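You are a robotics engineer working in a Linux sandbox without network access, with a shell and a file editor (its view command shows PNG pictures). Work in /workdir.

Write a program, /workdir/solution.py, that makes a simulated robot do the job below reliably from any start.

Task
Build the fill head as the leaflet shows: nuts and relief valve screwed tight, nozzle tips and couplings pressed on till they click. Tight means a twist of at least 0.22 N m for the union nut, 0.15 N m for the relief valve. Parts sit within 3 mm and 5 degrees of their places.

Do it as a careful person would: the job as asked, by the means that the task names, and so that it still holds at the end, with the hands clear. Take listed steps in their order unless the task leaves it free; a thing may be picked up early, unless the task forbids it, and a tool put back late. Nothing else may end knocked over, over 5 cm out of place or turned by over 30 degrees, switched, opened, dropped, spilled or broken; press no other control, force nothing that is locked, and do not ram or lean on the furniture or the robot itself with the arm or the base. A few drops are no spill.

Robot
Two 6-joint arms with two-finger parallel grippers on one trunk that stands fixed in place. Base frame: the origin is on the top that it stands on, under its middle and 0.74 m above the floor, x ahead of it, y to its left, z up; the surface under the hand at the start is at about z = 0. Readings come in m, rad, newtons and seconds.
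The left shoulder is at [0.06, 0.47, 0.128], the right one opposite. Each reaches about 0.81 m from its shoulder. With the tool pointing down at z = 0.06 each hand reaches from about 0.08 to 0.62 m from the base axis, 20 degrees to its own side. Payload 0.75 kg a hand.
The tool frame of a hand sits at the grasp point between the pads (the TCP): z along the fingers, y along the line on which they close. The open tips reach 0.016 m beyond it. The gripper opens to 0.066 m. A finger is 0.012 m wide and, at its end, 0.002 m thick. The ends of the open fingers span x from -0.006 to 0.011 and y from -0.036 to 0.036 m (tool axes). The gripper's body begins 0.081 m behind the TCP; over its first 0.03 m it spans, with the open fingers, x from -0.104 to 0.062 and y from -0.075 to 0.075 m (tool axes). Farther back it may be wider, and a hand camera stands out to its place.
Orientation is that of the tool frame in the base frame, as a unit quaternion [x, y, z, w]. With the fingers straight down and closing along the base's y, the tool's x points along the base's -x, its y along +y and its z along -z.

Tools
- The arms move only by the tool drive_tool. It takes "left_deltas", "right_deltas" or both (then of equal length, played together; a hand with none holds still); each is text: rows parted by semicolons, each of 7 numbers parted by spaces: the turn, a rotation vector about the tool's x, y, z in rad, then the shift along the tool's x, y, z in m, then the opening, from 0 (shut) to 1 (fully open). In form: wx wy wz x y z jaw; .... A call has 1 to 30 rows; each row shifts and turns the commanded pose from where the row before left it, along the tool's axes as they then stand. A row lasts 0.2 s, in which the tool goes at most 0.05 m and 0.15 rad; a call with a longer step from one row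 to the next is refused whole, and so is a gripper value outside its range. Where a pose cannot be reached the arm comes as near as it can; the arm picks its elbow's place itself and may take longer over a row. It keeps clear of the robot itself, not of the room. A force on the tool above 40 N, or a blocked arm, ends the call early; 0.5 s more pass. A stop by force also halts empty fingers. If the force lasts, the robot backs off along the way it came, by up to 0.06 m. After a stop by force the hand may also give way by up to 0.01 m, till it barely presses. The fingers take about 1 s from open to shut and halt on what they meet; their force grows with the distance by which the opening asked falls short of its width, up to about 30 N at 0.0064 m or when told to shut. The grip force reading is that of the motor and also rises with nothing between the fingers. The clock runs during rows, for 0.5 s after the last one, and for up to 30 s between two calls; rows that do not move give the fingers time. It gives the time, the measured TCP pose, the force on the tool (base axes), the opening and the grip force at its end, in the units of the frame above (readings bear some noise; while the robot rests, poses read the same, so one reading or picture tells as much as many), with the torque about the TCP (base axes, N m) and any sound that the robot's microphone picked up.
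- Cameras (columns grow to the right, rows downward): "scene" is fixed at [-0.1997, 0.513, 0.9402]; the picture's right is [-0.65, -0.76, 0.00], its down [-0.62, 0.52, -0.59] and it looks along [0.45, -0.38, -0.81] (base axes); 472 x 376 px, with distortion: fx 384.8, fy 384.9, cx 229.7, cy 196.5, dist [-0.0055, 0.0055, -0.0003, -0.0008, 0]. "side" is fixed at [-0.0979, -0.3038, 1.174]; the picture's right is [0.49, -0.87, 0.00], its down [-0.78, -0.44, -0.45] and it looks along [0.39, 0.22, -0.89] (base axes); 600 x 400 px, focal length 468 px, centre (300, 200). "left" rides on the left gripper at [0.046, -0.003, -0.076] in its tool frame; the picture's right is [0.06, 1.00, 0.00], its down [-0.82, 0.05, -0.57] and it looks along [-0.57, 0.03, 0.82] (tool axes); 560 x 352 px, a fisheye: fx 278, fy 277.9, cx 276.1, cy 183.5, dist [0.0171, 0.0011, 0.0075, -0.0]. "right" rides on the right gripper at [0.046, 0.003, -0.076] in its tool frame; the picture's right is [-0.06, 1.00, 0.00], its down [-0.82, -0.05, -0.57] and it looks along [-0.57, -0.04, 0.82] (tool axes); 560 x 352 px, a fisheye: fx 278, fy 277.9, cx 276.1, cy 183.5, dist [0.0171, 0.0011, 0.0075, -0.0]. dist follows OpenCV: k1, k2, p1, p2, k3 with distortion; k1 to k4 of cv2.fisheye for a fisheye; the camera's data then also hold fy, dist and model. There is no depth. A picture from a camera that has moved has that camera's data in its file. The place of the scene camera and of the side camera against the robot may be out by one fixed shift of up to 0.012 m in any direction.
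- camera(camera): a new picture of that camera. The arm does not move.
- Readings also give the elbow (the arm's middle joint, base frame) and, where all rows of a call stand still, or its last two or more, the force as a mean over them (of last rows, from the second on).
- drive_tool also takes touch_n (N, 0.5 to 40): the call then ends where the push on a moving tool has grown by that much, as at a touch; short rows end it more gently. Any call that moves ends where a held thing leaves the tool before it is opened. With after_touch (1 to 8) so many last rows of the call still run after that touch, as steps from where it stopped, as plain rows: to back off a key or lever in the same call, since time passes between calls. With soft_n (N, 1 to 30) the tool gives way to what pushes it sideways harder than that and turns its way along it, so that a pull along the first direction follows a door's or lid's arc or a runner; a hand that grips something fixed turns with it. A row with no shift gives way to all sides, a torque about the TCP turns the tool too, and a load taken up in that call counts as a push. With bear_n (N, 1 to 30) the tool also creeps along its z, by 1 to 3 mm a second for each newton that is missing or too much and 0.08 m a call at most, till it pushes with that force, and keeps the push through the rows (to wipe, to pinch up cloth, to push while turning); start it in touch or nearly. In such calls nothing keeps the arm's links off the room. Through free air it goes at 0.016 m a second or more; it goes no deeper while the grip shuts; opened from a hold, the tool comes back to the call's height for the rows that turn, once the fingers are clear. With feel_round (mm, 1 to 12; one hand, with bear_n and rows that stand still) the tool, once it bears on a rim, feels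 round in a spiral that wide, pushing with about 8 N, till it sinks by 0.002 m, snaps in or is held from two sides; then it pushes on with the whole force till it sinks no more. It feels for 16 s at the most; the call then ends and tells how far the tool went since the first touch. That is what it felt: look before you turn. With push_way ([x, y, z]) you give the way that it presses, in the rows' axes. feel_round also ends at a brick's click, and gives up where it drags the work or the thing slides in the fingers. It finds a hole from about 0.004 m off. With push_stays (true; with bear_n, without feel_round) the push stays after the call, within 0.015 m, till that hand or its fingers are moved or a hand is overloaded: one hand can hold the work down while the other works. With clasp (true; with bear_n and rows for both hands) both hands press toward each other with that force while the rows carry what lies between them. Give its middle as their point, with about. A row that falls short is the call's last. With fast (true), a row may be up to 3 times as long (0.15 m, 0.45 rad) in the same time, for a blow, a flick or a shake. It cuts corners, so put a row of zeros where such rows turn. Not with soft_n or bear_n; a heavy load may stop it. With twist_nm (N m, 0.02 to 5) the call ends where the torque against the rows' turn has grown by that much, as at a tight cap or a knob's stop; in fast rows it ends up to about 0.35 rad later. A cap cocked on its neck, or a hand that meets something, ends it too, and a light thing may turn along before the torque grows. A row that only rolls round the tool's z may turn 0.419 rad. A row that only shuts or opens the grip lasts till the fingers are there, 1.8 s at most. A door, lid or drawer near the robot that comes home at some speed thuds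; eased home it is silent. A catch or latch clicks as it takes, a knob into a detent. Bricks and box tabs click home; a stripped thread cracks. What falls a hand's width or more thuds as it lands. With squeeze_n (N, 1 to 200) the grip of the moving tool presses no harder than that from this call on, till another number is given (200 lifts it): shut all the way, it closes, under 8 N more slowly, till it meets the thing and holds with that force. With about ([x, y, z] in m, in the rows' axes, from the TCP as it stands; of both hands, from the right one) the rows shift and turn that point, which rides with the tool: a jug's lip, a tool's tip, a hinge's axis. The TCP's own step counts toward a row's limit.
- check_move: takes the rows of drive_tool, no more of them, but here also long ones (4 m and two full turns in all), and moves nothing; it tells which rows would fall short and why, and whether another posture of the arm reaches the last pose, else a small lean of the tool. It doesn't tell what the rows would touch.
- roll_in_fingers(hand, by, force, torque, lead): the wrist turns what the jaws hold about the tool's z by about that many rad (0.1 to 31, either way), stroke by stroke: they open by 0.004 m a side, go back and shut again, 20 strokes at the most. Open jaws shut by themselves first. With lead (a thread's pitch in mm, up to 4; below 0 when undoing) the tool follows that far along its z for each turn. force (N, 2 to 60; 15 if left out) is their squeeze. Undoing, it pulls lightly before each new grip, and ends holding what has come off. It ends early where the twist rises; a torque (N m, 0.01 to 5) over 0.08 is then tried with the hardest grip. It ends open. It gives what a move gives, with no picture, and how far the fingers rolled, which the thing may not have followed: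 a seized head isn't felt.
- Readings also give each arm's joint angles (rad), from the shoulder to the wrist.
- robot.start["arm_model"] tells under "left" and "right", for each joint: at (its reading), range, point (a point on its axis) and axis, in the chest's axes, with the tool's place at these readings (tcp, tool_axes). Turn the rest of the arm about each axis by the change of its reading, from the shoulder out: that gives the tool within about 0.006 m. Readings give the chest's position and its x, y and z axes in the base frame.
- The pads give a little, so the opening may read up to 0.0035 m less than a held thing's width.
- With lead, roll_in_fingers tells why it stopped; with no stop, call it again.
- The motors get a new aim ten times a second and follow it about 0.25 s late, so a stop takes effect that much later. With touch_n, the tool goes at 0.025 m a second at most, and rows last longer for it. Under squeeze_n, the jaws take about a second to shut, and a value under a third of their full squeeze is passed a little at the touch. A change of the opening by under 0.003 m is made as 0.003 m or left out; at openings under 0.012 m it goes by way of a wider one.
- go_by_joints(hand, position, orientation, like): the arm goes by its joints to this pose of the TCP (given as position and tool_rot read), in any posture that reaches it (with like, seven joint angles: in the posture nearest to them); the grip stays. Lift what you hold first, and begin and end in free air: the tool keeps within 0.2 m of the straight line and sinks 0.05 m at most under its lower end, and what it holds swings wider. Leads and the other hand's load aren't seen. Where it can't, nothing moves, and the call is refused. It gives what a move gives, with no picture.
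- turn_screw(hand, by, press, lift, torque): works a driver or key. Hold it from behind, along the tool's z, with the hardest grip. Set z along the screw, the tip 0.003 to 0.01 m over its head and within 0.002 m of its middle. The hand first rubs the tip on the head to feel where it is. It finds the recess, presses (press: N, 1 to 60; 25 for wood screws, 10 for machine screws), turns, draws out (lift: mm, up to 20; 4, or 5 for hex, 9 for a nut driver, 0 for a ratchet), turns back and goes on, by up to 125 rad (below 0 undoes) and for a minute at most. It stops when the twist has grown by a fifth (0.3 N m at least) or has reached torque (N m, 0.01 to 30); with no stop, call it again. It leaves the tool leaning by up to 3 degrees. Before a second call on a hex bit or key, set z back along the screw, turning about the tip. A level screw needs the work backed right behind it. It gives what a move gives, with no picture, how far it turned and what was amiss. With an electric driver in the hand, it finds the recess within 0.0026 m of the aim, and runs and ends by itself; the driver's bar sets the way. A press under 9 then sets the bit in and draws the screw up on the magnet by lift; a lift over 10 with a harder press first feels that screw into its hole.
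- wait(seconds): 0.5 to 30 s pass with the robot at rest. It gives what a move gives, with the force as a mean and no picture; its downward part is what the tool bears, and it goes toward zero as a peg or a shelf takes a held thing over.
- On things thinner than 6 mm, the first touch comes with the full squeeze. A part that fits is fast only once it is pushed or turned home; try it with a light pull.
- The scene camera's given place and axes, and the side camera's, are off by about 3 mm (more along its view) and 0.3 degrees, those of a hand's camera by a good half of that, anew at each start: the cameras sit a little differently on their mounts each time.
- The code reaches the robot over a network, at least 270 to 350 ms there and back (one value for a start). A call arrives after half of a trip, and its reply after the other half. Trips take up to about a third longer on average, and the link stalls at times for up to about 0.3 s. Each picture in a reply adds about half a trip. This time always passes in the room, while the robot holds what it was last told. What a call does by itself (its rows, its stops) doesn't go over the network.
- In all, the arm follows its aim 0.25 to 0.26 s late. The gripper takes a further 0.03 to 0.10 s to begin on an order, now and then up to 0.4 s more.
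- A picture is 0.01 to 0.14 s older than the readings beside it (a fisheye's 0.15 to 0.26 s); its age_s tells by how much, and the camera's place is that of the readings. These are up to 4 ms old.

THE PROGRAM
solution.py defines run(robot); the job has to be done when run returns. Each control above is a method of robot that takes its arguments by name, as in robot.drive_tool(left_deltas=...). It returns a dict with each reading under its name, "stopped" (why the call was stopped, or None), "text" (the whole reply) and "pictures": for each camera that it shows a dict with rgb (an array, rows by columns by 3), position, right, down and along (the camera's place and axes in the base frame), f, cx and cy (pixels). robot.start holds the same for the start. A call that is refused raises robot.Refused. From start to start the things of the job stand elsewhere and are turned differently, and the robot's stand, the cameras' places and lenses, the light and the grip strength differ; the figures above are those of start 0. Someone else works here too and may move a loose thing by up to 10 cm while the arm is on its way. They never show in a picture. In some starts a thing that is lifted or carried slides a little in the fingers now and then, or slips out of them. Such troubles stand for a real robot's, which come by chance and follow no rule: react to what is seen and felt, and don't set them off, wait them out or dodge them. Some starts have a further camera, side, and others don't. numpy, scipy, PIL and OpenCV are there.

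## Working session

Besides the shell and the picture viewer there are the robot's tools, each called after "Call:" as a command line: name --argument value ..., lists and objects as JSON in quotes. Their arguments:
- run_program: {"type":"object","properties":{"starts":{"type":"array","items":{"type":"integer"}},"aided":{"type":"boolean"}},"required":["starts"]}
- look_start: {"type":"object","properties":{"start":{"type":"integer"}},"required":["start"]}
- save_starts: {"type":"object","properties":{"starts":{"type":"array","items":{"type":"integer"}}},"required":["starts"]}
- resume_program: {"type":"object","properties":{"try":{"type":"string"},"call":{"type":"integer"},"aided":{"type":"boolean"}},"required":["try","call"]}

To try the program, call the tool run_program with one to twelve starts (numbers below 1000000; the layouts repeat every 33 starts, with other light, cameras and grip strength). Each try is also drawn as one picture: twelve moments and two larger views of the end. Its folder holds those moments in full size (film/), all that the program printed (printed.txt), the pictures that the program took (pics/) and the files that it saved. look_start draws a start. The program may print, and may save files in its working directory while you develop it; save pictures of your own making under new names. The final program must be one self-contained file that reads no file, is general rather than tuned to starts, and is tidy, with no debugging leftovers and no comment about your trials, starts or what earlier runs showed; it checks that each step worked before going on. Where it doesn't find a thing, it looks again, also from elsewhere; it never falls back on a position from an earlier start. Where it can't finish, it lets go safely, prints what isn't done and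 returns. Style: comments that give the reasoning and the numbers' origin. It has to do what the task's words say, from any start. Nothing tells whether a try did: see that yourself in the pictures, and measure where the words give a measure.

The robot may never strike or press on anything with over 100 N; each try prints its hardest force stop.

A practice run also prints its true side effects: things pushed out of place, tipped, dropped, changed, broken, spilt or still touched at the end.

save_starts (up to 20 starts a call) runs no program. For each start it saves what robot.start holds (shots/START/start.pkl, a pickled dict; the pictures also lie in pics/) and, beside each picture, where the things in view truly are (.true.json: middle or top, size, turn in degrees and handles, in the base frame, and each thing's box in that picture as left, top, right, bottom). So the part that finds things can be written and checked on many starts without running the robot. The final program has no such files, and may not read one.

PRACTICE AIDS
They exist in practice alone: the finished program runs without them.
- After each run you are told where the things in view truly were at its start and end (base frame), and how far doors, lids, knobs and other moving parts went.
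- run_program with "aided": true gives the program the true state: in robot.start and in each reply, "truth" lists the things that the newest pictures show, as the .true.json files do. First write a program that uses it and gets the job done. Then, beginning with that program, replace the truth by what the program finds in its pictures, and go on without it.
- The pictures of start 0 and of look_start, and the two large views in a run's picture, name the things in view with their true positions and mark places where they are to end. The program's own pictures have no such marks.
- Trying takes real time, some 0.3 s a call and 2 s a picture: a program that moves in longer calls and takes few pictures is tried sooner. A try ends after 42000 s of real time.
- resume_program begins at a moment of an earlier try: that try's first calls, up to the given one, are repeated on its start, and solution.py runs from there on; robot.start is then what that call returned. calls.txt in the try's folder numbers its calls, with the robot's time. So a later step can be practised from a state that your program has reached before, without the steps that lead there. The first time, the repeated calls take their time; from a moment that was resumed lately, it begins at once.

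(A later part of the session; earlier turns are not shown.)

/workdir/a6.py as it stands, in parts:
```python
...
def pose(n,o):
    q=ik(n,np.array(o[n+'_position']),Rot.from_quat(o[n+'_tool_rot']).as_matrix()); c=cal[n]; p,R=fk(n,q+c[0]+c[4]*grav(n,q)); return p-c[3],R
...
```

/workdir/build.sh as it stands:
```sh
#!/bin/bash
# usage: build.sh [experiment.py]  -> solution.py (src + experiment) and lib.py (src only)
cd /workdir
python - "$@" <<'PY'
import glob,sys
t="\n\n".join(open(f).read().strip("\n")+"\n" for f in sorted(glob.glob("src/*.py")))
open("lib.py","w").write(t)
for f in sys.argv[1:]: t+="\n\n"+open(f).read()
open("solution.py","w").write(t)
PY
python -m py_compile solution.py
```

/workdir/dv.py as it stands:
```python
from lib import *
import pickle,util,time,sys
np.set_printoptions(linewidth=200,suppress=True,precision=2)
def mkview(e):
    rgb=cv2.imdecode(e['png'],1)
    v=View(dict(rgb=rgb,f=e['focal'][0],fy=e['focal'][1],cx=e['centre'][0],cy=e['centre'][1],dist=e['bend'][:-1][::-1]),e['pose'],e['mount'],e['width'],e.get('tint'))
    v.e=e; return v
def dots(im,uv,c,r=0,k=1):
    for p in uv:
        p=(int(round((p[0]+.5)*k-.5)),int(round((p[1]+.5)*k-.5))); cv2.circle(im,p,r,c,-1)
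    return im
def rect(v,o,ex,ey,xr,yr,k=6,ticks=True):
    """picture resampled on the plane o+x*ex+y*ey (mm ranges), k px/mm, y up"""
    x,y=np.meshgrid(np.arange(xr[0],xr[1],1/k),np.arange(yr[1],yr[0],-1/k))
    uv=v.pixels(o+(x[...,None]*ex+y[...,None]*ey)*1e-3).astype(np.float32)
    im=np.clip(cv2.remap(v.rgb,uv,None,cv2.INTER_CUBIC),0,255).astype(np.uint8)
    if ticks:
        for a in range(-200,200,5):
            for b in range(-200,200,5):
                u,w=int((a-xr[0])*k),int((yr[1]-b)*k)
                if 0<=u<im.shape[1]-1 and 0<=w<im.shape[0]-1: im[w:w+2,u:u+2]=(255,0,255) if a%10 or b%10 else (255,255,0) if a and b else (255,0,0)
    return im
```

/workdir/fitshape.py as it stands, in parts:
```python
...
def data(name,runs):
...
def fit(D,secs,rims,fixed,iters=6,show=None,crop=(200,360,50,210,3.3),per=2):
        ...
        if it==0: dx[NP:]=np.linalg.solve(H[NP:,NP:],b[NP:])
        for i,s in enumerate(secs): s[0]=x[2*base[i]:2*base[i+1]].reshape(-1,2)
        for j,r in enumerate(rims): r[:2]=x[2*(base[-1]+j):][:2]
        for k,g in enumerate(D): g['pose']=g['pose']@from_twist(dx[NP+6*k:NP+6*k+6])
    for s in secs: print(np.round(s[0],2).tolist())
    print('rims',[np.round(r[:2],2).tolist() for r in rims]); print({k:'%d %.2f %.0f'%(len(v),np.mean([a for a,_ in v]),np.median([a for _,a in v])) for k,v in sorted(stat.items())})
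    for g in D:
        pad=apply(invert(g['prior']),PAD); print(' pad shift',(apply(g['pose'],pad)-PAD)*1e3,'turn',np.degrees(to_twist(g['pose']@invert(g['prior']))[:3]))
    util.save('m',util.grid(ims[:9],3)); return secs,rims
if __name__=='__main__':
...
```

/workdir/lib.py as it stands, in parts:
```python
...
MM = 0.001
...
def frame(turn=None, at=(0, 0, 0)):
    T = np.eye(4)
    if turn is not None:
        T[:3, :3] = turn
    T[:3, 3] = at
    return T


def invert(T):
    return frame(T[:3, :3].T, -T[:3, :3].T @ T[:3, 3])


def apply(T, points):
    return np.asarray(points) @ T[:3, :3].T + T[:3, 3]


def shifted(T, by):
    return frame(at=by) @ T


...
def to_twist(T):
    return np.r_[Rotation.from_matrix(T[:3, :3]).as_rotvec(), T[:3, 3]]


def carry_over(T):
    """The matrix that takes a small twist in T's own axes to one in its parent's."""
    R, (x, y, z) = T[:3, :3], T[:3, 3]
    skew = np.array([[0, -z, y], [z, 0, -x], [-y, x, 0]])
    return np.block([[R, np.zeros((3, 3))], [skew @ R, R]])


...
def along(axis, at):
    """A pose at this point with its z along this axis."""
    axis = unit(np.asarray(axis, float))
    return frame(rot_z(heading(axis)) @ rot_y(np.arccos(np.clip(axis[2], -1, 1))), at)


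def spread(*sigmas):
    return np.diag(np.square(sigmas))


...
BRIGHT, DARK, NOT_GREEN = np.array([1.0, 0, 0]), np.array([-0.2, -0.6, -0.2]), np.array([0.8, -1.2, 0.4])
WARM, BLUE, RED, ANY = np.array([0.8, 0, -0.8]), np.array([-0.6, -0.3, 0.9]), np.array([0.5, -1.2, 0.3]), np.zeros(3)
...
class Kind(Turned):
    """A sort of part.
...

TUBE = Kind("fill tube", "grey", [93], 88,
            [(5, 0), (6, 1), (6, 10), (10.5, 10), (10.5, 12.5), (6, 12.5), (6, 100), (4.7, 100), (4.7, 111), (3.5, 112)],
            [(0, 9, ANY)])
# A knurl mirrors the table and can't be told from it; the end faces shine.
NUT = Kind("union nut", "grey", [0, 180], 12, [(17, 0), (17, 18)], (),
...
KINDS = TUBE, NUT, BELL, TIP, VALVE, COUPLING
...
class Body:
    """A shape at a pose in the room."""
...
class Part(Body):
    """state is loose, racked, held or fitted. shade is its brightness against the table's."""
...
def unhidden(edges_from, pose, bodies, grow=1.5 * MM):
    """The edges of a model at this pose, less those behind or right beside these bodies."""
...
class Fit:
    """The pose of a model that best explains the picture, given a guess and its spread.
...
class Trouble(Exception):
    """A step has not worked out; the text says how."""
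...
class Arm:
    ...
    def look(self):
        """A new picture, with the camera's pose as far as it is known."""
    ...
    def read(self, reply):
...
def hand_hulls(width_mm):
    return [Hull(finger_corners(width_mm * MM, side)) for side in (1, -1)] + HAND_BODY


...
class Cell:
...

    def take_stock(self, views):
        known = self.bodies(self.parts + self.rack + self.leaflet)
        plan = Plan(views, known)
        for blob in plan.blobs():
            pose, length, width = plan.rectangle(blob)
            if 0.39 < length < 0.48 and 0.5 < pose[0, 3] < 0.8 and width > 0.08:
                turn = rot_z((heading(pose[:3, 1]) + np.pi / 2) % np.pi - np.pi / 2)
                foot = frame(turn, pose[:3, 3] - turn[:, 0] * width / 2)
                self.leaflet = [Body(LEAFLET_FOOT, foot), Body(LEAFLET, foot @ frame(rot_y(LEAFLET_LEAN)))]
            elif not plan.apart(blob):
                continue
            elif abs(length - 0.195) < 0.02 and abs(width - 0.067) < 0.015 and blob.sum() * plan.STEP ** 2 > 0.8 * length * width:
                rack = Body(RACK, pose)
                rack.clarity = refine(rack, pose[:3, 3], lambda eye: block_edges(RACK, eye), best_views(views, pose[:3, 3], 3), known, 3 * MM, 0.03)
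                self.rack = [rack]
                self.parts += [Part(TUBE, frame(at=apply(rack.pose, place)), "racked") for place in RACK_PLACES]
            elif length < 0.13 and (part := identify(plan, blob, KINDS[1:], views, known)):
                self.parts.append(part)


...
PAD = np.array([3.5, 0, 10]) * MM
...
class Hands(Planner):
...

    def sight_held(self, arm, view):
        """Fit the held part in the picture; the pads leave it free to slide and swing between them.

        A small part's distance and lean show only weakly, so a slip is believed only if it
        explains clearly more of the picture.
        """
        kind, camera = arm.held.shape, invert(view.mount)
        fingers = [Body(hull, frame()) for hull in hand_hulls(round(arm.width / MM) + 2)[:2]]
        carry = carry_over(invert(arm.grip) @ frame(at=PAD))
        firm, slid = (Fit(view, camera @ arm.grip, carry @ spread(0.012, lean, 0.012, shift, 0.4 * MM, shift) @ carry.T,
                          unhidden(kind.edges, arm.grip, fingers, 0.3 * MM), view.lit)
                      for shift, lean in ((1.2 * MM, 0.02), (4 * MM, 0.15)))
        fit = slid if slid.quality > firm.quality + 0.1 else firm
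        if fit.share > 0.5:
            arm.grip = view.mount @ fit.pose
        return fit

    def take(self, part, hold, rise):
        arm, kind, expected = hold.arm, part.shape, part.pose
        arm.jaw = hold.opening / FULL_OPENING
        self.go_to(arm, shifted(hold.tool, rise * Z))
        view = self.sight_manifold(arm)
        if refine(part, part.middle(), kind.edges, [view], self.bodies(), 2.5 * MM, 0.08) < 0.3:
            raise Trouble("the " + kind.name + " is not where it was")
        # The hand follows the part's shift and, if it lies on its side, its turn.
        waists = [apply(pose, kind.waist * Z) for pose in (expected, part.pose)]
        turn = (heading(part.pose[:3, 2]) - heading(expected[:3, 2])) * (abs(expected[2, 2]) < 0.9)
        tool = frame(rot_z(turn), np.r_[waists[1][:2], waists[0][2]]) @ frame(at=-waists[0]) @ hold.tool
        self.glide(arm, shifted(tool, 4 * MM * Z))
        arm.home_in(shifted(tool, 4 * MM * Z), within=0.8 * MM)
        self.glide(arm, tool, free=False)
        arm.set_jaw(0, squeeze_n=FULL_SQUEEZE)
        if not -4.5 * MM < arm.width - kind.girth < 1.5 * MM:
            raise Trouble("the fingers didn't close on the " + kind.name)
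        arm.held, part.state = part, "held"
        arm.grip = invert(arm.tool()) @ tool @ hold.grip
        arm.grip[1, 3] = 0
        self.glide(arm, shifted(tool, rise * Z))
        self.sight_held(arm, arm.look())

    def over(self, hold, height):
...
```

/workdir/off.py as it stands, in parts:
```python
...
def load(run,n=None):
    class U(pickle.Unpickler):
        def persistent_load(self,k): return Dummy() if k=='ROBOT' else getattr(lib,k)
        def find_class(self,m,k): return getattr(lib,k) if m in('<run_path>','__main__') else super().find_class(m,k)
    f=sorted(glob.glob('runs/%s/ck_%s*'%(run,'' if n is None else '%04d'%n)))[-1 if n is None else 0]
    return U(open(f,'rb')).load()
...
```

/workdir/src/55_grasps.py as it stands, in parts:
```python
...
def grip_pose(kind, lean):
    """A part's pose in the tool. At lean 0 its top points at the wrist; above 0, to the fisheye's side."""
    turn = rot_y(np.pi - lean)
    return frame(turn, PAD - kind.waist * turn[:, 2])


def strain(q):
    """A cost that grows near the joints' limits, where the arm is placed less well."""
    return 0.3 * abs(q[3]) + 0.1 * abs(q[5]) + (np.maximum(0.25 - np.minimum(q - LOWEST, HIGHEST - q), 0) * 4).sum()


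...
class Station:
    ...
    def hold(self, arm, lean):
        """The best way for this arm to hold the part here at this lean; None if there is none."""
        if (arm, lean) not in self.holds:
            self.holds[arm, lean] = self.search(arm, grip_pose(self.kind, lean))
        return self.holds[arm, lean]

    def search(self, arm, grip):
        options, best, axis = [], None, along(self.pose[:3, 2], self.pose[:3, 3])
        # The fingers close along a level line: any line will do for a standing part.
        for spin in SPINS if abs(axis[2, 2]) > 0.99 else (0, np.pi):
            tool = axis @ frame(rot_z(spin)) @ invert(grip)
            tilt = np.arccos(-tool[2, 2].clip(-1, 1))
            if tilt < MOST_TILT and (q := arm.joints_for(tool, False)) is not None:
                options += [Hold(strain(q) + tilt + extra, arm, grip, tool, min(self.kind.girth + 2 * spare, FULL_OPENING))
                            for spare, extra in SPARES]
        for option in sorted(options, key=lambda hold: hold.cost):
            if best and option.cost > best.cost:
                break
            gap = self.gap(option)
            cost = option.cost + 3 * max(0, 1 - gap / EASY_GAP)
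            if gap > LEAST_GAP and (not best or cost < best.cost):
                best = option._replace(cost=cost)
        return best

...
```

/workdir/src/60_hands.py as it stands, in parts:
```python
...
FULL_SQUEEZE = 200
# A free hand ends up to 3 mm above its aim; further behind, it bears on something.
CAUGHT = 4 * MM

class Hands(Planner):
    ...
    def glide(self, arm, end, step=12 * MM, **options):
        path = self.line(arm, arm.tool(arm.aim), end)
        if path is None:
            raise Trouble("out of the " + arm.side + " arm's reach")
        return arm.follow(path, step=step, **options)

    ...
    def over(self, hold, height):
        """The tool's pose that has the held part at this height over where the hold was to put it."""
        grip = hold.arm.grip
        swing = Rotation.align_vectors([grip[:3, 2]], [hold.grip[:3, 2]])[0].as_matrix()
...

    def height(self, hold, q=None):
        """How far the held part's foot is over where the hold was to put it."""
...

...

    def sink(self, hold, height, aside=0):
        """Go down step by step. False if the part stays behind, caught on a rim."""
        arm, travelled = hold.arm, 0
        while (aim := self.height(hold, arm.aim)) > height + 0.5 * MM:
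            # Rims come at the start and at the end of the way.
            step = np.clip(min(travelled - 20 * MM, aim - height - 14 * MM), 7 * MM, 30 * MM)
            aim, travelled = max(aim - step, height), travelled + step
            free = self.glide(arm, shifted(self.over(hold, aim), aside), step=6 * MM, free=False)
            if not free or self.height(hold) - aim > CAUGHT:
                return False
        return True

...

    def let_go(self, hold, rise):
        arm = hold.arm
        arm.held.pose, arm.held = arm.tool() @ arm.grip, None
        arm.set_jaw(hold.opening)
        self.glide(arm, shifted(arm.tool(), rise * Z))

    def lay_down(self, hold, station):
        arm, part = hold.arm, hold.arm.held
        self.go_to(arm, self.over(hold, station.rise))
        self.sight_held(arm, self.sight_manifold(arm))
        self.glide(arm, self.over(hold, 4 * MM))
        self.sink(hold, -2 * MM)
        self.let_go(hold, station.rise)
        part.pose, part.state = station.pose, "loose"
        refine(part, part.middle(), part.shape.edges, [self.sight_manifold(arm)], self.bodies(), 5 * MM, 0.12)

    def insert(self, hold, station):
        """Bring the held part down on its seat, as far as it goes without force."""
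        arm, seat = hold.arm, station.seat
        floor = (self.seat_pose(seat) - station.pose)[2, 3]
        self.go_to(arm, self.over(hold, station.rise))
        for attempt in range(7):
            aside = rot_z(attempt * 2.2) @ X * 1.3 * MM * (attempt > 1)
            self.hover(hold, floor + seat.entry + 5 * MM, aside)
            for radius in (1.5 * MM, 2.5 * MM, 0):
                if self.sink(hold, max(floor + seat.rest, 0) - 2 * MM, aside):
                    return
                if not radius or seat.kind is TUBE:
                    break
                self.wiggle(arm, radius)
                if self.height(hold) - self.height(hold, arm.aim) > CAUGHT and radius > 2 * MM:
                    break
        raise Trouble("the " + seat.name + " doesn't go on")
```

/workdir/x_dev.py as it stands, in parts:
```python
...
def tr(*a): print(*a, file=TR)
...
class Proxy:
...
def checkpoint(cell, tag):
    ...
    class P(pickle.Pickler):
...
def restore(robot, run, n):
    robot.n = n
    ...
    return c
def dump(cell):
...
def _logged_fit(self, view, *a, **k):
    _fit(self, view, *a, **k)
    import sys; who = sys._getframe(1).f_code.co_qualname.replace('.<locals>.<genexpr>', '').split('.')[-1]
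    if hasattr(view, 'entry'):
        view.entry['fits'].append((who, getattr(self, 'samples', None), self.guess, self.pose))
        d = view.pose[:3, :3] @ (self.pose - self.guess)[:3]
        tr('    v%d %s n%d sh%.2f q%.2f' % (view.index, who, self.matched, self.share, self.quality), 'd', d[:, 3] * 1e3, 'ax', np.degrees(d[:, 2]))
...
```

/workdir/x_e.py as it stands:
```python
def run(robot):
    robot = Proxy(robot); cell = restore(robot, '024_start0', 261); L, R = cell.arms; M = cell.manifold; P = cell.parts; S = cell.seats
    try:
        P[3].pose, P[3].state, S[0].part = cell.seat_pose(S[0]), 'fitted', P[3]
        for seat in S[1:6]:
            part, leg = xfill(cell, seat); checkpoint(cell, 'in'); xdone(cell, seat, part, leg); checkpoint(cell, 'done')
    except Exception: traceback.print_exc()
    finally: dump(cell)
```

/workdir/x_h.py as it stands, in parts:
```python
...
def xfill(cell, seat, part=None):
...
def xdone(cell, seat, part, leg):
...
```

View /workdir/v/m.png

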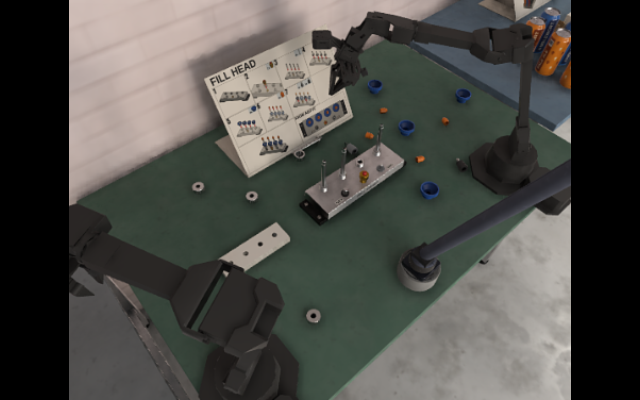

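```bash
cd /workdir && cat > t8.py <<'E'
from fitshape import *
D=data('fill tube',['025_start0'])
fit(D,[([(6,0),(6,10),(10.5,10),(10.5,12.5),(6,12.5),(6,100),(4.7,100),(4.7,111),(3.7,112)],ANY,1)],[(3.3,112.05,ANY),(5.6,100.05,ANY)],[0,1,2,3,5,10,17],crop=(210,350,70,250,2.8),iters=8,per=2)
E
sed -i 's/util.grid(ims\[:9\],3)/util.grid(ims[:8],4)/' fitshape.py; python t8.py
```

```text
[[6.0, 0.0], [6.0, 10.0], [10.5, 10.0], [10.57, 13.05], [6.0, 12.5], [6.0, 100.05], [4.5, 100.0], [4.54, 110.87], [3.39, 112.0]]
rims [[3.29, 112.11], [5.8, 101.09]]
{"('r', 0)": '104 0.64 24', "('r', 1)": '124 0.62 21', '(0, 2)': '112 0.78 32', '(0, 3)': '130 0.82 24', '(0, 5)': '80 0.69 20', '(0, 7)': '72 0.64 21', '(0, 8)': '26 0.81 24', '(0, np.float64(2.5))': '24 0.62 14', '(0, np.float64(4.5))': '612 0.78 12', '(0, np.float64(6.5))': '56 0.55 15', '(0, np.float64(7.5))': '16 0.94 25'}
 pad shift [-0.27 -0.09  0.96] turn [ 0.03  0.09 -0.03]
 pad shift [-1.45  0.03  0.64] turn [-0.13 -0.18 -0.1 ]
 pad shift [-0.09 -0.12  0.44] turn [-0.16 -0.25  0.04]
 pad shift [ 0.91  0.1  -0.27] turn [ 0.27 -0.62 -0.  ]
```

View /workdir/v/m.png

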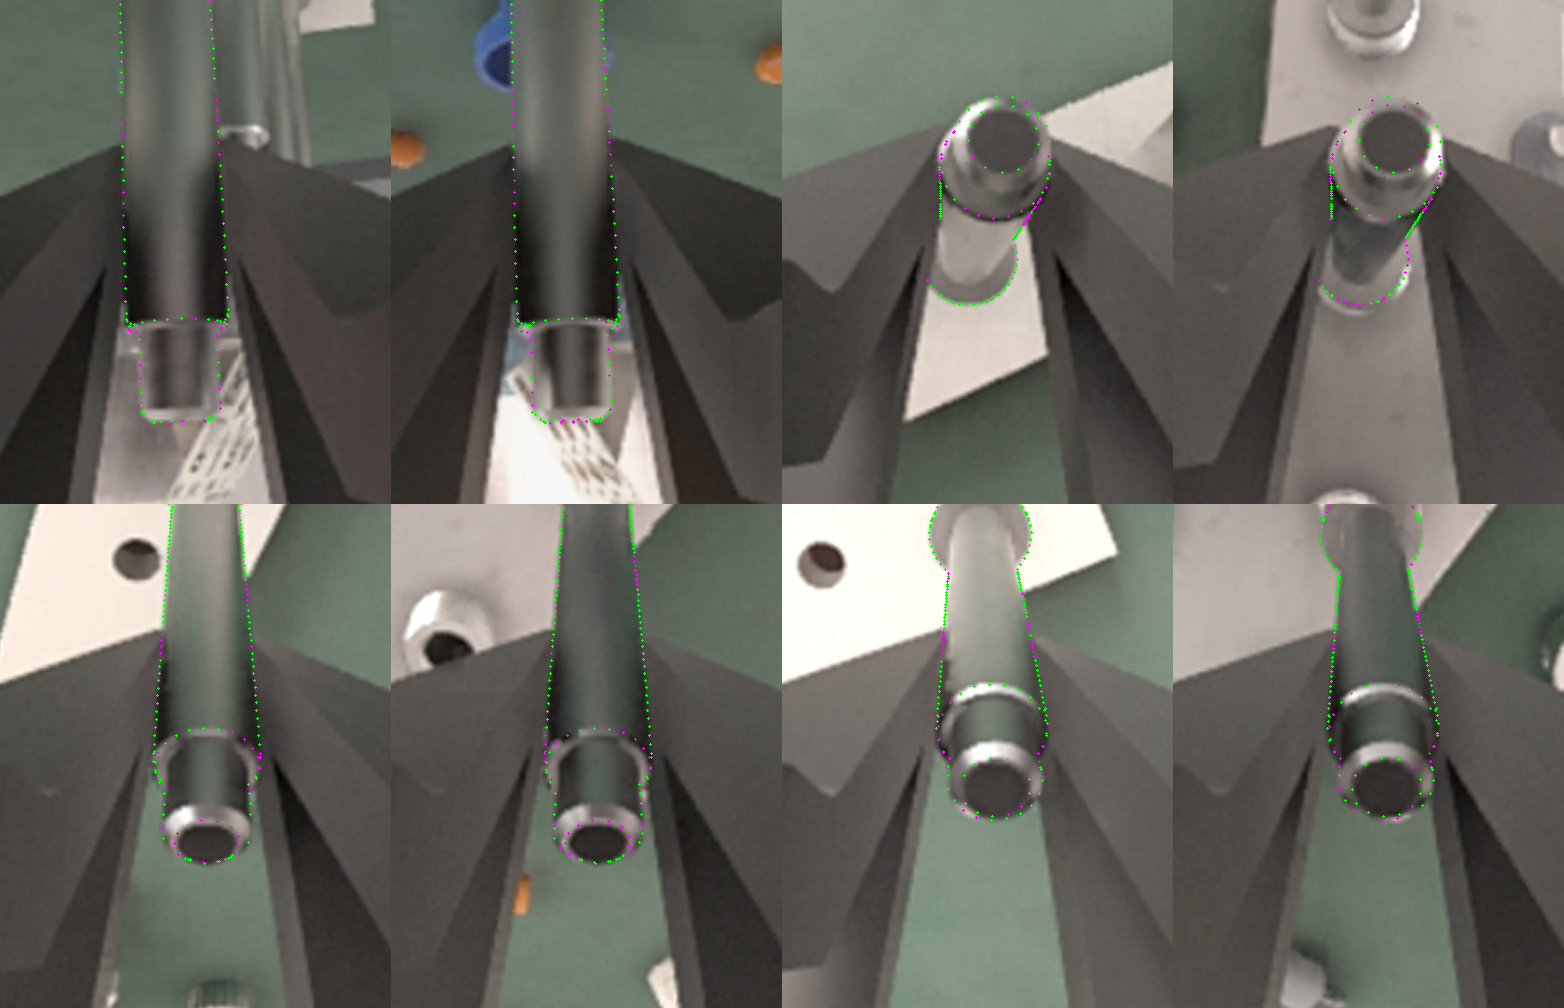

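```bash
cd /workdir && cat > t8.py <<'E'
from fitshape import *
D=data('fill tube',['025_start0'])
fit(D,[([(6,0),(6,10),(10.5,10),(10.5,12.7),(6,12.7),(6,100),(5,101),(4.5,101.05),(4.5,110.5),(3,112)],ANY,1)],[(3.0,112.05,-BRIGHT)],[0,1,2,3,5,10,19],crop=(210,350,70,250,2.8),iters=8,per=2)
E
python t8.py; python - <<'E'
p='/workdir/src/25_things.py'; s=open(p).read()
a=s.index('TUBE = Kind('); b=s.index('# A knurl mirrors')
s=s[:a]+'''TUBE = Kind("fill tube", "grey", [93], 88,
            [(6, 0), (6, 10), (10.5, 10), (10.5, 12.8), (6, 12.8), (6, 100), (5, 101), (4.5, 101), (4.5, 110.7), (3, 112)],
            [(0, 9, ANY)], [(3, 112.05, -BRIGHT)])
'''+s[b:]
open(p,'w').write(s)
p='/workdir/src/60_hands.py'; s=open(p).read()
a=s.index('    def sight_held'); b=s.index('    def take')
s=s[:a]+'''    def sight_held(self, arm, view, doubt=0.1):
        """Fit the held part in the picture; the pads leave it free to slide and swing between them.

        doubt is 1 for a new grip. A small part's distance and lean show only weakly, so a slip
        is believed only if it explains clearly more of the picture.
        """
        kind, camera = arm.held.shape, invert(view.mount)
        fingers = [Body(hull, frame()) for hull in hand_hulls(round(arm.width / MM) + 2)[:2]]
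        carry = carry_over(invert(arm.grip) @ frame(at=PAD))
        spreads = doubt ** 2 * spread(0.012, 0.02, 0.012, 1.2 * MM, 0.4 * MM, 1.2 * MM), spread(0.01, 0.15, 0.01, 4 * MM, 0.3 * MM, 4 * MM)
        firm, slid = (Fit(view, camera @ arm.grip, carry @ each @ carry.T,
                          unhidden(kind.edges, arm.grip, fingers, 0.3 * MM), view.lit) for each in spreads)
        if slid.quality > firm.quality + 0.15 and slid.share > 0.55:
            arm.grip = view.mount @ slid.pose
        elif doubt == 1 and firm.share > 0.5:
            arm.grip = view.mount @ firm.pose

'''+s[b:]
s=s.replace("self.sight_held(arm, arm.look())\n","self.sight_held(arm, arm.look(), 1)\n")
open(p,'w').write(s)
p='/workdir/x_dev.py'; s=open(p).read()
s+='''_held = Hands.sight_held
def _logged_held(self, arm, view, *a):
    g = arm.grip.copy(); Fit.quiet = []; _held(self, arm, view, *a); f = Fit.quiet; Fit.quiet = None
    pad = apply(invert(g), PAD)
    tr('    v%d held n%d q%.2f/%.2f' % (view.index, f[0].matched, f[0].quality, f[1].quality), *(['pad', (apply(arm.grip, pad) - PAD) * 1e3, 'lean %.1f' % np.degrees(to_twist(arm.grip @ invert(g))[1])] if (g != arm.grip).any() else []), 'SLID' * int(f[1].quality > f[0].quality + 0.15))
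Hands.sight_held = _logged_held; Fit.quiet = None
'''
s=s.replace("        d = view.pose[:3, :3] @","        if Fit.quiet is not None: return Fit.quiet.append(self)\n        d = view.pose[:3, :3] @")
open(p,'w').write(s)
E
./build.sh x_dev.py x_h.py x_e.py; cat > t9.py <<'E'
from dv import *
import lib
K={k.name:k for k in KINDS}
class A: pass
F=[]; _f=Fit.__init__
def lf(s,*a,**k): _f(s,*a,**k); F.append(s)
Fit.__init__=lf
for run in sys.argv[1:]:
    L=pickle.load(open('runs/'+run+'/log.pkl','rb'))['log']; a=None
    for i,e in enumerate(L):
        if not e['kind']: a=None; continue
        new=a is None
        if new: a=A(); a.held=Part(K[e['kind']],frame()); a.grip=e['grip']; a.width=e['width']; print(); print(run,i,e['kind'],end=': ')
        g=a.grip; Hands.sight_held(None,a,mkview(e),1 if new else .1)
        print('%.2f/%.2f'%(F[-2].quality,F[-1].quality),*([np.round((apply(a.grip,apply(invert(g),PAD))-PAD)*1e3,1),'%.1f'%np.degrees(to_twist(a.grip@invert(g))[1])] if g is not a.grip else []),end='; ')
E
python t9.py 025_start0 019_start0 020_start0; ls runs/025_start0/ck*
```

```text
[[6.0, 0.0], [6.0, 10.0], [10.54, 10.0], [10.59, 12.77], [6.02, 12.7], [6.0, 100.16], [4.72, 100.73], [4.41, 101.16], [4.55, 110.36], [3.2, 112.0]]
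rims [[3.19, 112.19]]
{"('r', 0)": '96 0.52 23', '(0, 2)': '116 0.73 33', '(0, 3)': '130 0.82 24', '(0, 5)': '78 0.69 20', '(0, 6)': '4 0.00 19', '(0, 7)': '2 0.00 7', '(0, 8)': '68 0.68 21', '(0, 9)': '28 0.75 25', '(0, np.float64(2.5))': '24 0.58 14', '(0, np.float64(4.5))': '618 0.77 12', '(0, np.float64(5.5))': '8 0.50 31', '(0, np.float64(6.5))': '8 0.12 12', '(0, np.float64(7.5))': '48 0.65 16', '(0, np.float64(8.5))': '16 0.50 24'}
 pad shift [ 0.07 -0.06  0.57] turn [ 0.07 -0.48 -0.07]
 pad shift [-1.47  0.09  0.87] turn [-0.08 -0.24 -0.06]
 pad shift [-0.3  -0.09  0.68] turn [-0.14 -0.19  0.04]
 pad shift [ 0.81  0.12 -0.36] turn [ 0.28 -0.6  -0.  ]

025_start0 1 fill tube: 0.58/0.58 [-0.1 -0.1  0.6] -0.5; 0.55/0.56; 
025_start0 5 fill tube: 0.68/0.69 [-0.7 -0.1 -1.4] 0.2; 0.58/0.59; 0.56/0.52; 0.35/0.46; 0.36/0.45; 0.31/0.52 [-0.4  0.   0.7] -2.2; 0.54/0.55; 0.49/0.53; 0.48/0.44; 0.48/0.51; 
025_start0 17 fill tube: 0.79/0.79 [-0.3 -0.1  0.1] -0.3; 0.73/0.73; 0.73/0.73; 
025_start0 22 fill tube: 0.68/0.68 [ 0.9  0.1 -0.2] -0.6; 0.68/0.65; 
025_start0 26 union nut: 0.80/0.80 [-0.9 -0.2 -0.1] -0.1; 
019_start0 1 relief valve: 0.89/0.89 [ 0.3  0.1 -0.2] 0.2; 0.74/0.76; 
019_start0 5 relief valve: 0.75/0.74 [ 0.1 -0.1 -0.5] -0.0; 0.86/0.87; 0.86/0.86; 0.89/0.89; 
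020_start0 1 union nut: 0.72/0.73 [-0.   0.1 -0.5] -0.6; 0.67/0.66; 0.75/0.75; 
020_start0 5 union nut: 0.88/0.88 [-0.1  0.1  0.3] 0.1; 0.83/0.83; 0.85/0.86; 
020_start0 9 union nut: 0.81/0.81 [-0.4  0.1 -0.2] -0.4; 0.81/0.81; 0.91/0.92; 
020_start0 13 can bell: 0.89/0.89 [-0.7 -0.1  0.9] 0.7; 0.81/0.82; 0.84/0.89; 
020_start0 17 can bell: 0.89/0.89 [ 0.2 -0.1 -0.2] 0.4; 0.81/0.82; 0.91/0.91; 
020_start0 21 can bell: 0.81/0.81 [-0.5 -0.1 -0.5] 0.3; 0.79/0.79; 0.81/0.81; 
020_start0 25 nozzle tip: 0.77/0.77 [-0.8 -0.1  0.2] 0.5; 0.75/0.75; 
020_start0 28 nozzle tip: 0.74/0.74 [-0.8 -0.1  0.5] -0.2; 0.70/0.71; 0.69/0.70; 
020_start0 32 nozzle tip: 0.64/0.64 [ 0.1 -0.1  0.5] -0.2; 0.69/0.69; 0.56/0.56; 
020_start0 36 nozzle tip: 0.60/0.64 [ 0.3 -0.1  0.4] 1.3; 0.44/0.46; 0.58/0.62; 
020_start0 40 coupling: 0.56/0.57 [ 0.1 -0.1 -1.9] -4.9; 0.61/0.63; 
020_start0 43 coupling: 0.66/0.67 [-1.7 -0.2  0.7] -4.3; 0.71/0.71; 0.56/0.56; 
020_start0 47 coupling: 0.49/0.50 [-0.9 -0.2  2.2] -3.1; 0.59/0.62; 0.55/0.57; runs/025_start0/ck_0282_in.pkl
runs/025_start0/ck_0285_done.pkl
runs/025_start0/ck_0350_in.pkl
runs/025_start0/ck_0353_done.pkl
runs/025_start0/ck_0371_in.pkl
runs/025_start0/ck_0374_done.pkl
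runs/025_start0/ck_0391_in.pkl
runs/025_start0/ck_0394_done.pkl
```

```bash
cd /workdir && python - <<'E'
p='/workdir/src/60_hands.py'; s=open(p).read()
a=s.index('    def sink'); b=s.index('    def let_go')
s=s[:a]+'''    def sink(self, hold, height, aside=0, force=BEARING):
        """Go down step by step, till the part's foot is at this height (True) or bears on something."""
        arm, top = hold.arm, self.height(hold)
        while (now := self.height(hold)) > height + 1 * MM:
            # Rims come near the start and the end of the way; between them it is quicker.
            stride = np.clip(min(top - now - 20 * MM, now - height - 20 * MM), 0, 25 * MM)
            aim = max(now - force - stride, height - 0.5 * force)
            if not self.glide(arm, shifted(self.over(hold, aim), aside), step=7 * MM, free=False):
                return False
            if now - self.height(hold) < 0.7 * MM:
                break
        return self.height(hold) < height + 3 * MM

'''+s[b:]
a=s.index('            for radius in (1.5'); b=s.index('        raise Trouble("the " + seat.name + " doesn')
s=s[:a]+'''            if self.sink(hold, max(floor + seat.rest, 0), aside):
                return
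'''+s[b:]
s=s.replace('''# A free hand ends up to 3 mm above its aim; further behind, it bears on something.
CAUGHT = 4 * MM''','''# A free hand stays up to 5 mm above its aim. Aimed this far below, it bears with about 12 N.
BEARING = 7.5 * MM''').replace('self.sink(hold, -2 * MM)','self.sink(hold, -1 * MM)').replace(', force=BEARING','').replace('now - force','now - BEARING').replace('0.5 * force','0.5 * BEARING')
open(p,'w').write(s)
p='/workdir/src/55_grasps.py'; s=open(p).read()
s=s.replace('''            self.holds[arm, lean] = self.search(arm, grip_pose(self.kind, lean))''','''            self.holds[arm, lean] = self.search(arm, lean)''')
s=s.replace('''    def search(self, arm, grip):
        options, best, axis = [], None, along(self.pose[:3, 2], self.pose[:3, 3])
''','''    def search(self, arm, lean):
        options, best, grip, axis = [], None, grip_pose(self.kind, lean), along(self.pose[:3, 2], self.pose[:3, 3])
        # At a lean of 0.47 the fisheye sees a part end on, and can't tell where a long one's foot is.
        blind = (self.kind.length / 0.09) ** 2 * np.exp(-((lean - 0.47) / 0.4) ** 2)
''').replace('strain(q) + tilt + extra','strain(q) + tilt + blind + extra')
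open(p,'w').write(s)
E
cat > x_e.py <<'E'
def run(robot):
    robot = Proxy(robot); cell = restore(robot, '025_start0', 285); L, R = cell.arms; M = cell.manifold; P = cell.parts; S = cell.seats
    try:
        for seat in S[2:6]:
            part, leg = xfill(cell, seat); checkpoint(cell, 'in'); xdone(cell, seat, part, leg); checkpoint(cell, 'done')
    except Exception: traceback.print_exc()
    finally: dump(cell)
E
./build.sh x_dev.py x_h.py x_e.py; cat > tt.sh <<'E'
#!/bin/bash
# tt.sh RUN [from-call] [to-call]: compact trace
awk -v a=${2:-0} -v b=${3:-99999} '/^  [0-9]/{n=$1} n>=a && n<=b' /workdir/runs/$1/trace.txt | sed -E 's/ +/ /g; s/\[ /[/g; s/ Mz [-0-9.]+//; s/sight_manifold/M/' | cut -c1-${W:-150}
E
chmod +x tt.sh
```

```text
(no output)
```

Call:
resume_program --try "025_start0" --call 285

```text
start 0: the program ran to its end; ended at 768 s after 97 calls; force stops 0; side effects: none; picture: runs/026_start0/film.png
truly, at the start (base frame, m): fill tube middle [0.319, 0.345, 0.066], turned -92.0 degrees; can bell middle [0.364, -0.358, 0.015], turned 137.0 degrees; fill tube middle [0.318, 0.3, 0.066], turned -92.0 degrees; can bell middle [0.578, -0.431, 0.015], turned -54.0 degrees; fill tube middle [0.316, 0.256, 0.066], turned -92.0 degrees; can bell middle [0.346, -0.628, 0.015], turned -25.0 degrees; fill tube middle [0.314, 0.211, 0.066], turned -92.0 degrees; can bell middle [0.146, -0.215, 0.015], turned 42.0 degrees; union nut middle [0.078, 0.276, 0.009], turned -59.0 degrees; nozzle tip middle [0.31, -0.492, 0.009], turned -25.0 degrees; union nut middle [0.428, 0.018, 0.009], turned -163.0 degrees; nozzle tip middle [0.421, -0.251, 0.009], turned -155.0 degrees; union nut middle [0.587, 0.28, 0.009], turned 36.0 degrees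; nozzle tip middle [0.25, -0.299, 0.009], turned -113.0 degrees; union nut middle [0.459, 0.182, 0.009], turned -136.0 degrees; nozzle tip middle [0.476, -0.373, 0.009], turned -123.0 degrees
truly, at the end (base frame, m): fill tube middle [0.332, 0.025, 0.102], turned -121.0 degrees; can bell middle [0.364, -0.358, 0.015], turned 137.0 degrees; fill tube middle [0.332, -0.045, 0.102], turned -76.0 degrees; can bell middle [0.578, -0.431, 0.015], turned -54.0 degrees; fill tube middle [0.332, -0.115, 0.102], turned 115.0 degrees; can bell middle [0.346, -0.628, 0.015], turned -25.0 degrees; fill tube middle [0.332, -0.185, 0.102], turned 118.0 degrees; can bell middle [0.146, -0.215, 0.015], turned 42.0 degrees; union nut middle [0.078, 0.276, 0.009], turned -59.0 degrees; nozzle tip middle [0.31, -0.492, 0.009], turned -25.0 degrees; union nut middle [0.332, -0.185, 0.063], turned 135.0 degrees; nozzle tip middle [0.421, -0.251, 0.009], turned -155.0 degrees; union nut middle [0.587, 0.28, 0.009], turned 36.0 degrees; nozzle tip middle [0.25, -0.299, 0.009], turned -113.0 degrees; union nut middle [0.459, 0.182, 0.009], turned -136.0 degrees; nozzle tip middle [0.476, -0.373, 0.009], turned -123.0 degrees
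```

```bash
cd /workdir && ./tt.sh 026_start0 | grep -v "^ [0-9]" | grep -v " M n"; ./tt.sh 026_start0 | tail -32
```

```text
LEG fill tube 3 1 left -37 1.0 0.7 q [-1.16, 0.64, 1.02, 0.12, 0.86, -0.18]
 v0 refine n76 sh0.94 q0.82 d [1.2 0.9 -0.5] ax [-0.1 -0.5 -0. ]
 v1 held n57 q0.41/0.68 pad [5.3 0.5 12.7] lean 1.8 SLID
 v2 held n82 q0.60/0.59 
height -0.3
=== checkpoint 301 in
 v3 measure n61 sh0.70 q0.58 d [0.3 0.3 -0.6] ax [0.3 -0.3 -0. ]
MEASURE fill tube [22.3 -34.7 46.4] ax [0.3 -0.3] sig [0.5 0.8 0.5] share 0.70
=== checkpoint 304 done
LEG fill tube 2 1 left -12 0.4 0.3 q [-1.09, 0.76, 0.7, 0.05, 1.5, -0.07]
 v4 refine n104 sh0.85 q0.75 d [1.3 -0.3 -0. ] ax [-0.1 0.3 -0. ]
 v5 held n127 q0.79/0.79 pad [-0.2 0.3 0.1] lean -0.6 
 v6 held n116 q0.72/0.72 
 v7 held n118 q0.72/0.67 
height -0.4
=== checkpoint 324 in
 v8 measure n105 sh0.83 q0.74 d [0.4 -1.1 -1. ] ax [0.2 -0.1 -0. ]
MEASURE fill tube [22.4 33.9 46. ] ax [0.2 -0.1] sig [0.1 0.2 0.7] share 0.83
=== checkpoint 327 done
LEG fill tube 1 1 left -12 0.3 0.3 q [-1.03, 0.46, 1.21, 0.03, 1.29, -0.0]
 v9 refine n108 sh0.87 q0.76 d [1.2 1. -0. ] ax [-0.4 0.1 -0. ]
 v10 held n112 q0.74/0.73 pad [0. 0.4 -0.5] lean -1.0 
 v11 held n110 q0.70/0.71 
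 v12 held n115 q0.72/0.68 
height 0.8
=== checkpoint 348 in
 v13 measure n112 sh0.88 q0.79 d [0.3 0.1 -1.5] ax [-0.1 -0. -0. ]
MEASURE fill tube [22.3 105.1 45.5] ax [-0.1 -0. ] sig [0.1 0.2 0.6] share 0.88
=== checkpoint 351 done
LEG union nut 4 1 right -25 1.2 1.4 q [0.88, 0.01, 2.17, -0.26, 0.55, 0.62]
 v14 refine n64 sh0.96 q0.92 d [0.7 0.9 0.7] ax [-0.4 -0.2 0. ]
 v15 held n54 q0.79/0.79 pad [-1.7 -0.2 0.1] lean -0.3 
 v16 held n47 q0.68/0.68 
height 0.8
=== checkpoint 379 in
 v17 measure n16 sh0.94 q0.84 d [1.6 -0.2 -1.4] ax [0.1 1. -0. ]
MEASURE union nut [23.6 -105.2 51.6] ax [0.1 1. ] sig [0.6 0.4 0.9] share 0.94
=== checkpoint 382 done
 357 725s r [428 15 26] off [-0.1 -1.3 -1. ] w43.7 g0 F [4 2 3] 
 358 727s r [430 16 30] off [1.3 0.2 3.4] w43.7 g0 F [2 2 5] 
 359 728s r [428 17 27] off [-0.7 0.9 0.5] w43.7 g0 F [1 1 3] 
 360 730s r [428 17 23] off [-0.4 1. 0.4] w43.7 g0 F [1 1 3] 
 361 731s r [427 17 23] off [-0.8 1.4 0.3] w32.7 g30 F [1 1 5] 
 362 734s r [427 16 60] off [-1.2 -0.2 -2.8] w32.7 g30 F [0 -1 -5] 
 v15 held n54 q0.79/0.79 pad [-1.7 -0.2 0.1] lean -0.3 
 364 739s r [333 -190 198] off [2.1 -1.8 2.2] w32.7 g30 F [1 0 4] 
 365 740s r [331 -188 187] off [-0. -0.1 0.4] w32.7 g30 F [0 0 4] 
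 v16 M n95 sh1.00 q0.92 d [-0.8 1.7 0.1] ax [0.1 -0.2 -0. ]
 v16 held n47 q0.68/0.68 
 367 743s r [330 -187 186] off [-0.3 1. 0.2] w32.7 g30 F [1 0 4] 
 368 744s r [331 -187 186] off [0.1 0.9 -0.1] w32.7 g30 F [1 1 3] 
 369 746s r [330 -189 186] off [-0.3 -0.9 -0.4] w32.7 g30 F [0 1 4] 
 370 748s r [331 -187 187] off [0.2 0.7 0.7] w32.7 g30 F [0 0 3] 
 371 749s r [330 -188 179] off [-1. 0.3 -0.3] w32.7 g31 F [1 0 3] 
 372 750s r [330 -188 172] off [-0.8 0.2 -0. ] w32.7 g30 F [1 0 3] 
 373 752s r [330 -187 164] off [-0.8 0.5 0.3] w32.7 g30 F [0 1 3] 
 374 753s r [330 -187 153] off [-0.9 0.9 -1.1] w32.7 g30 F [1 1 3] 
 375 755s r [329 -187 132] off [-1.4 1.1 0.1] w32.7 g30 F [1 1 4] 
 376 758s r [330 -187 99] off [-1. 0.6 -0.3] w32.7 g30 F [0 0 4] 
 377 759s r [330 -187 88] off [-0.9 0.9 0.2] w32.7 g30 F [0 1 4] 
 378 760s r [329 -187 81] off [-1.2 1. 0.4] w32.7 g30 F [1 2 4] 
 379 762s r [330 -187 76] off [-0.3 1.2 2.7] w32.7 g30 F [-3 -1 15] 
height 0.8
=== checkpoint 379 in
 380 763s r [330 -188 73] off [-0.2 0.3 -0.1] w43.3 g0 F [0 1 6] 
 381 767s r [329 -187 195] off [-1.8 0.5 0.9] w43.3 g0 F [0 1 -5] 
 v17 M n91 sh1.00 q0.94 d [0.2 0.4 0.1] ax [-0. -0. -0.]
 v17 measure n16 sh0.94 q0.84 d [1.6 -0.2 -1.4] ax [0.1 1. -0. ]
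MEASURE union nut [23.6 -105.2 51.6] ax [0.1 1. ] sig [0.6 0.4 0.9] share 0.94
=== checkpoint 382 done
```

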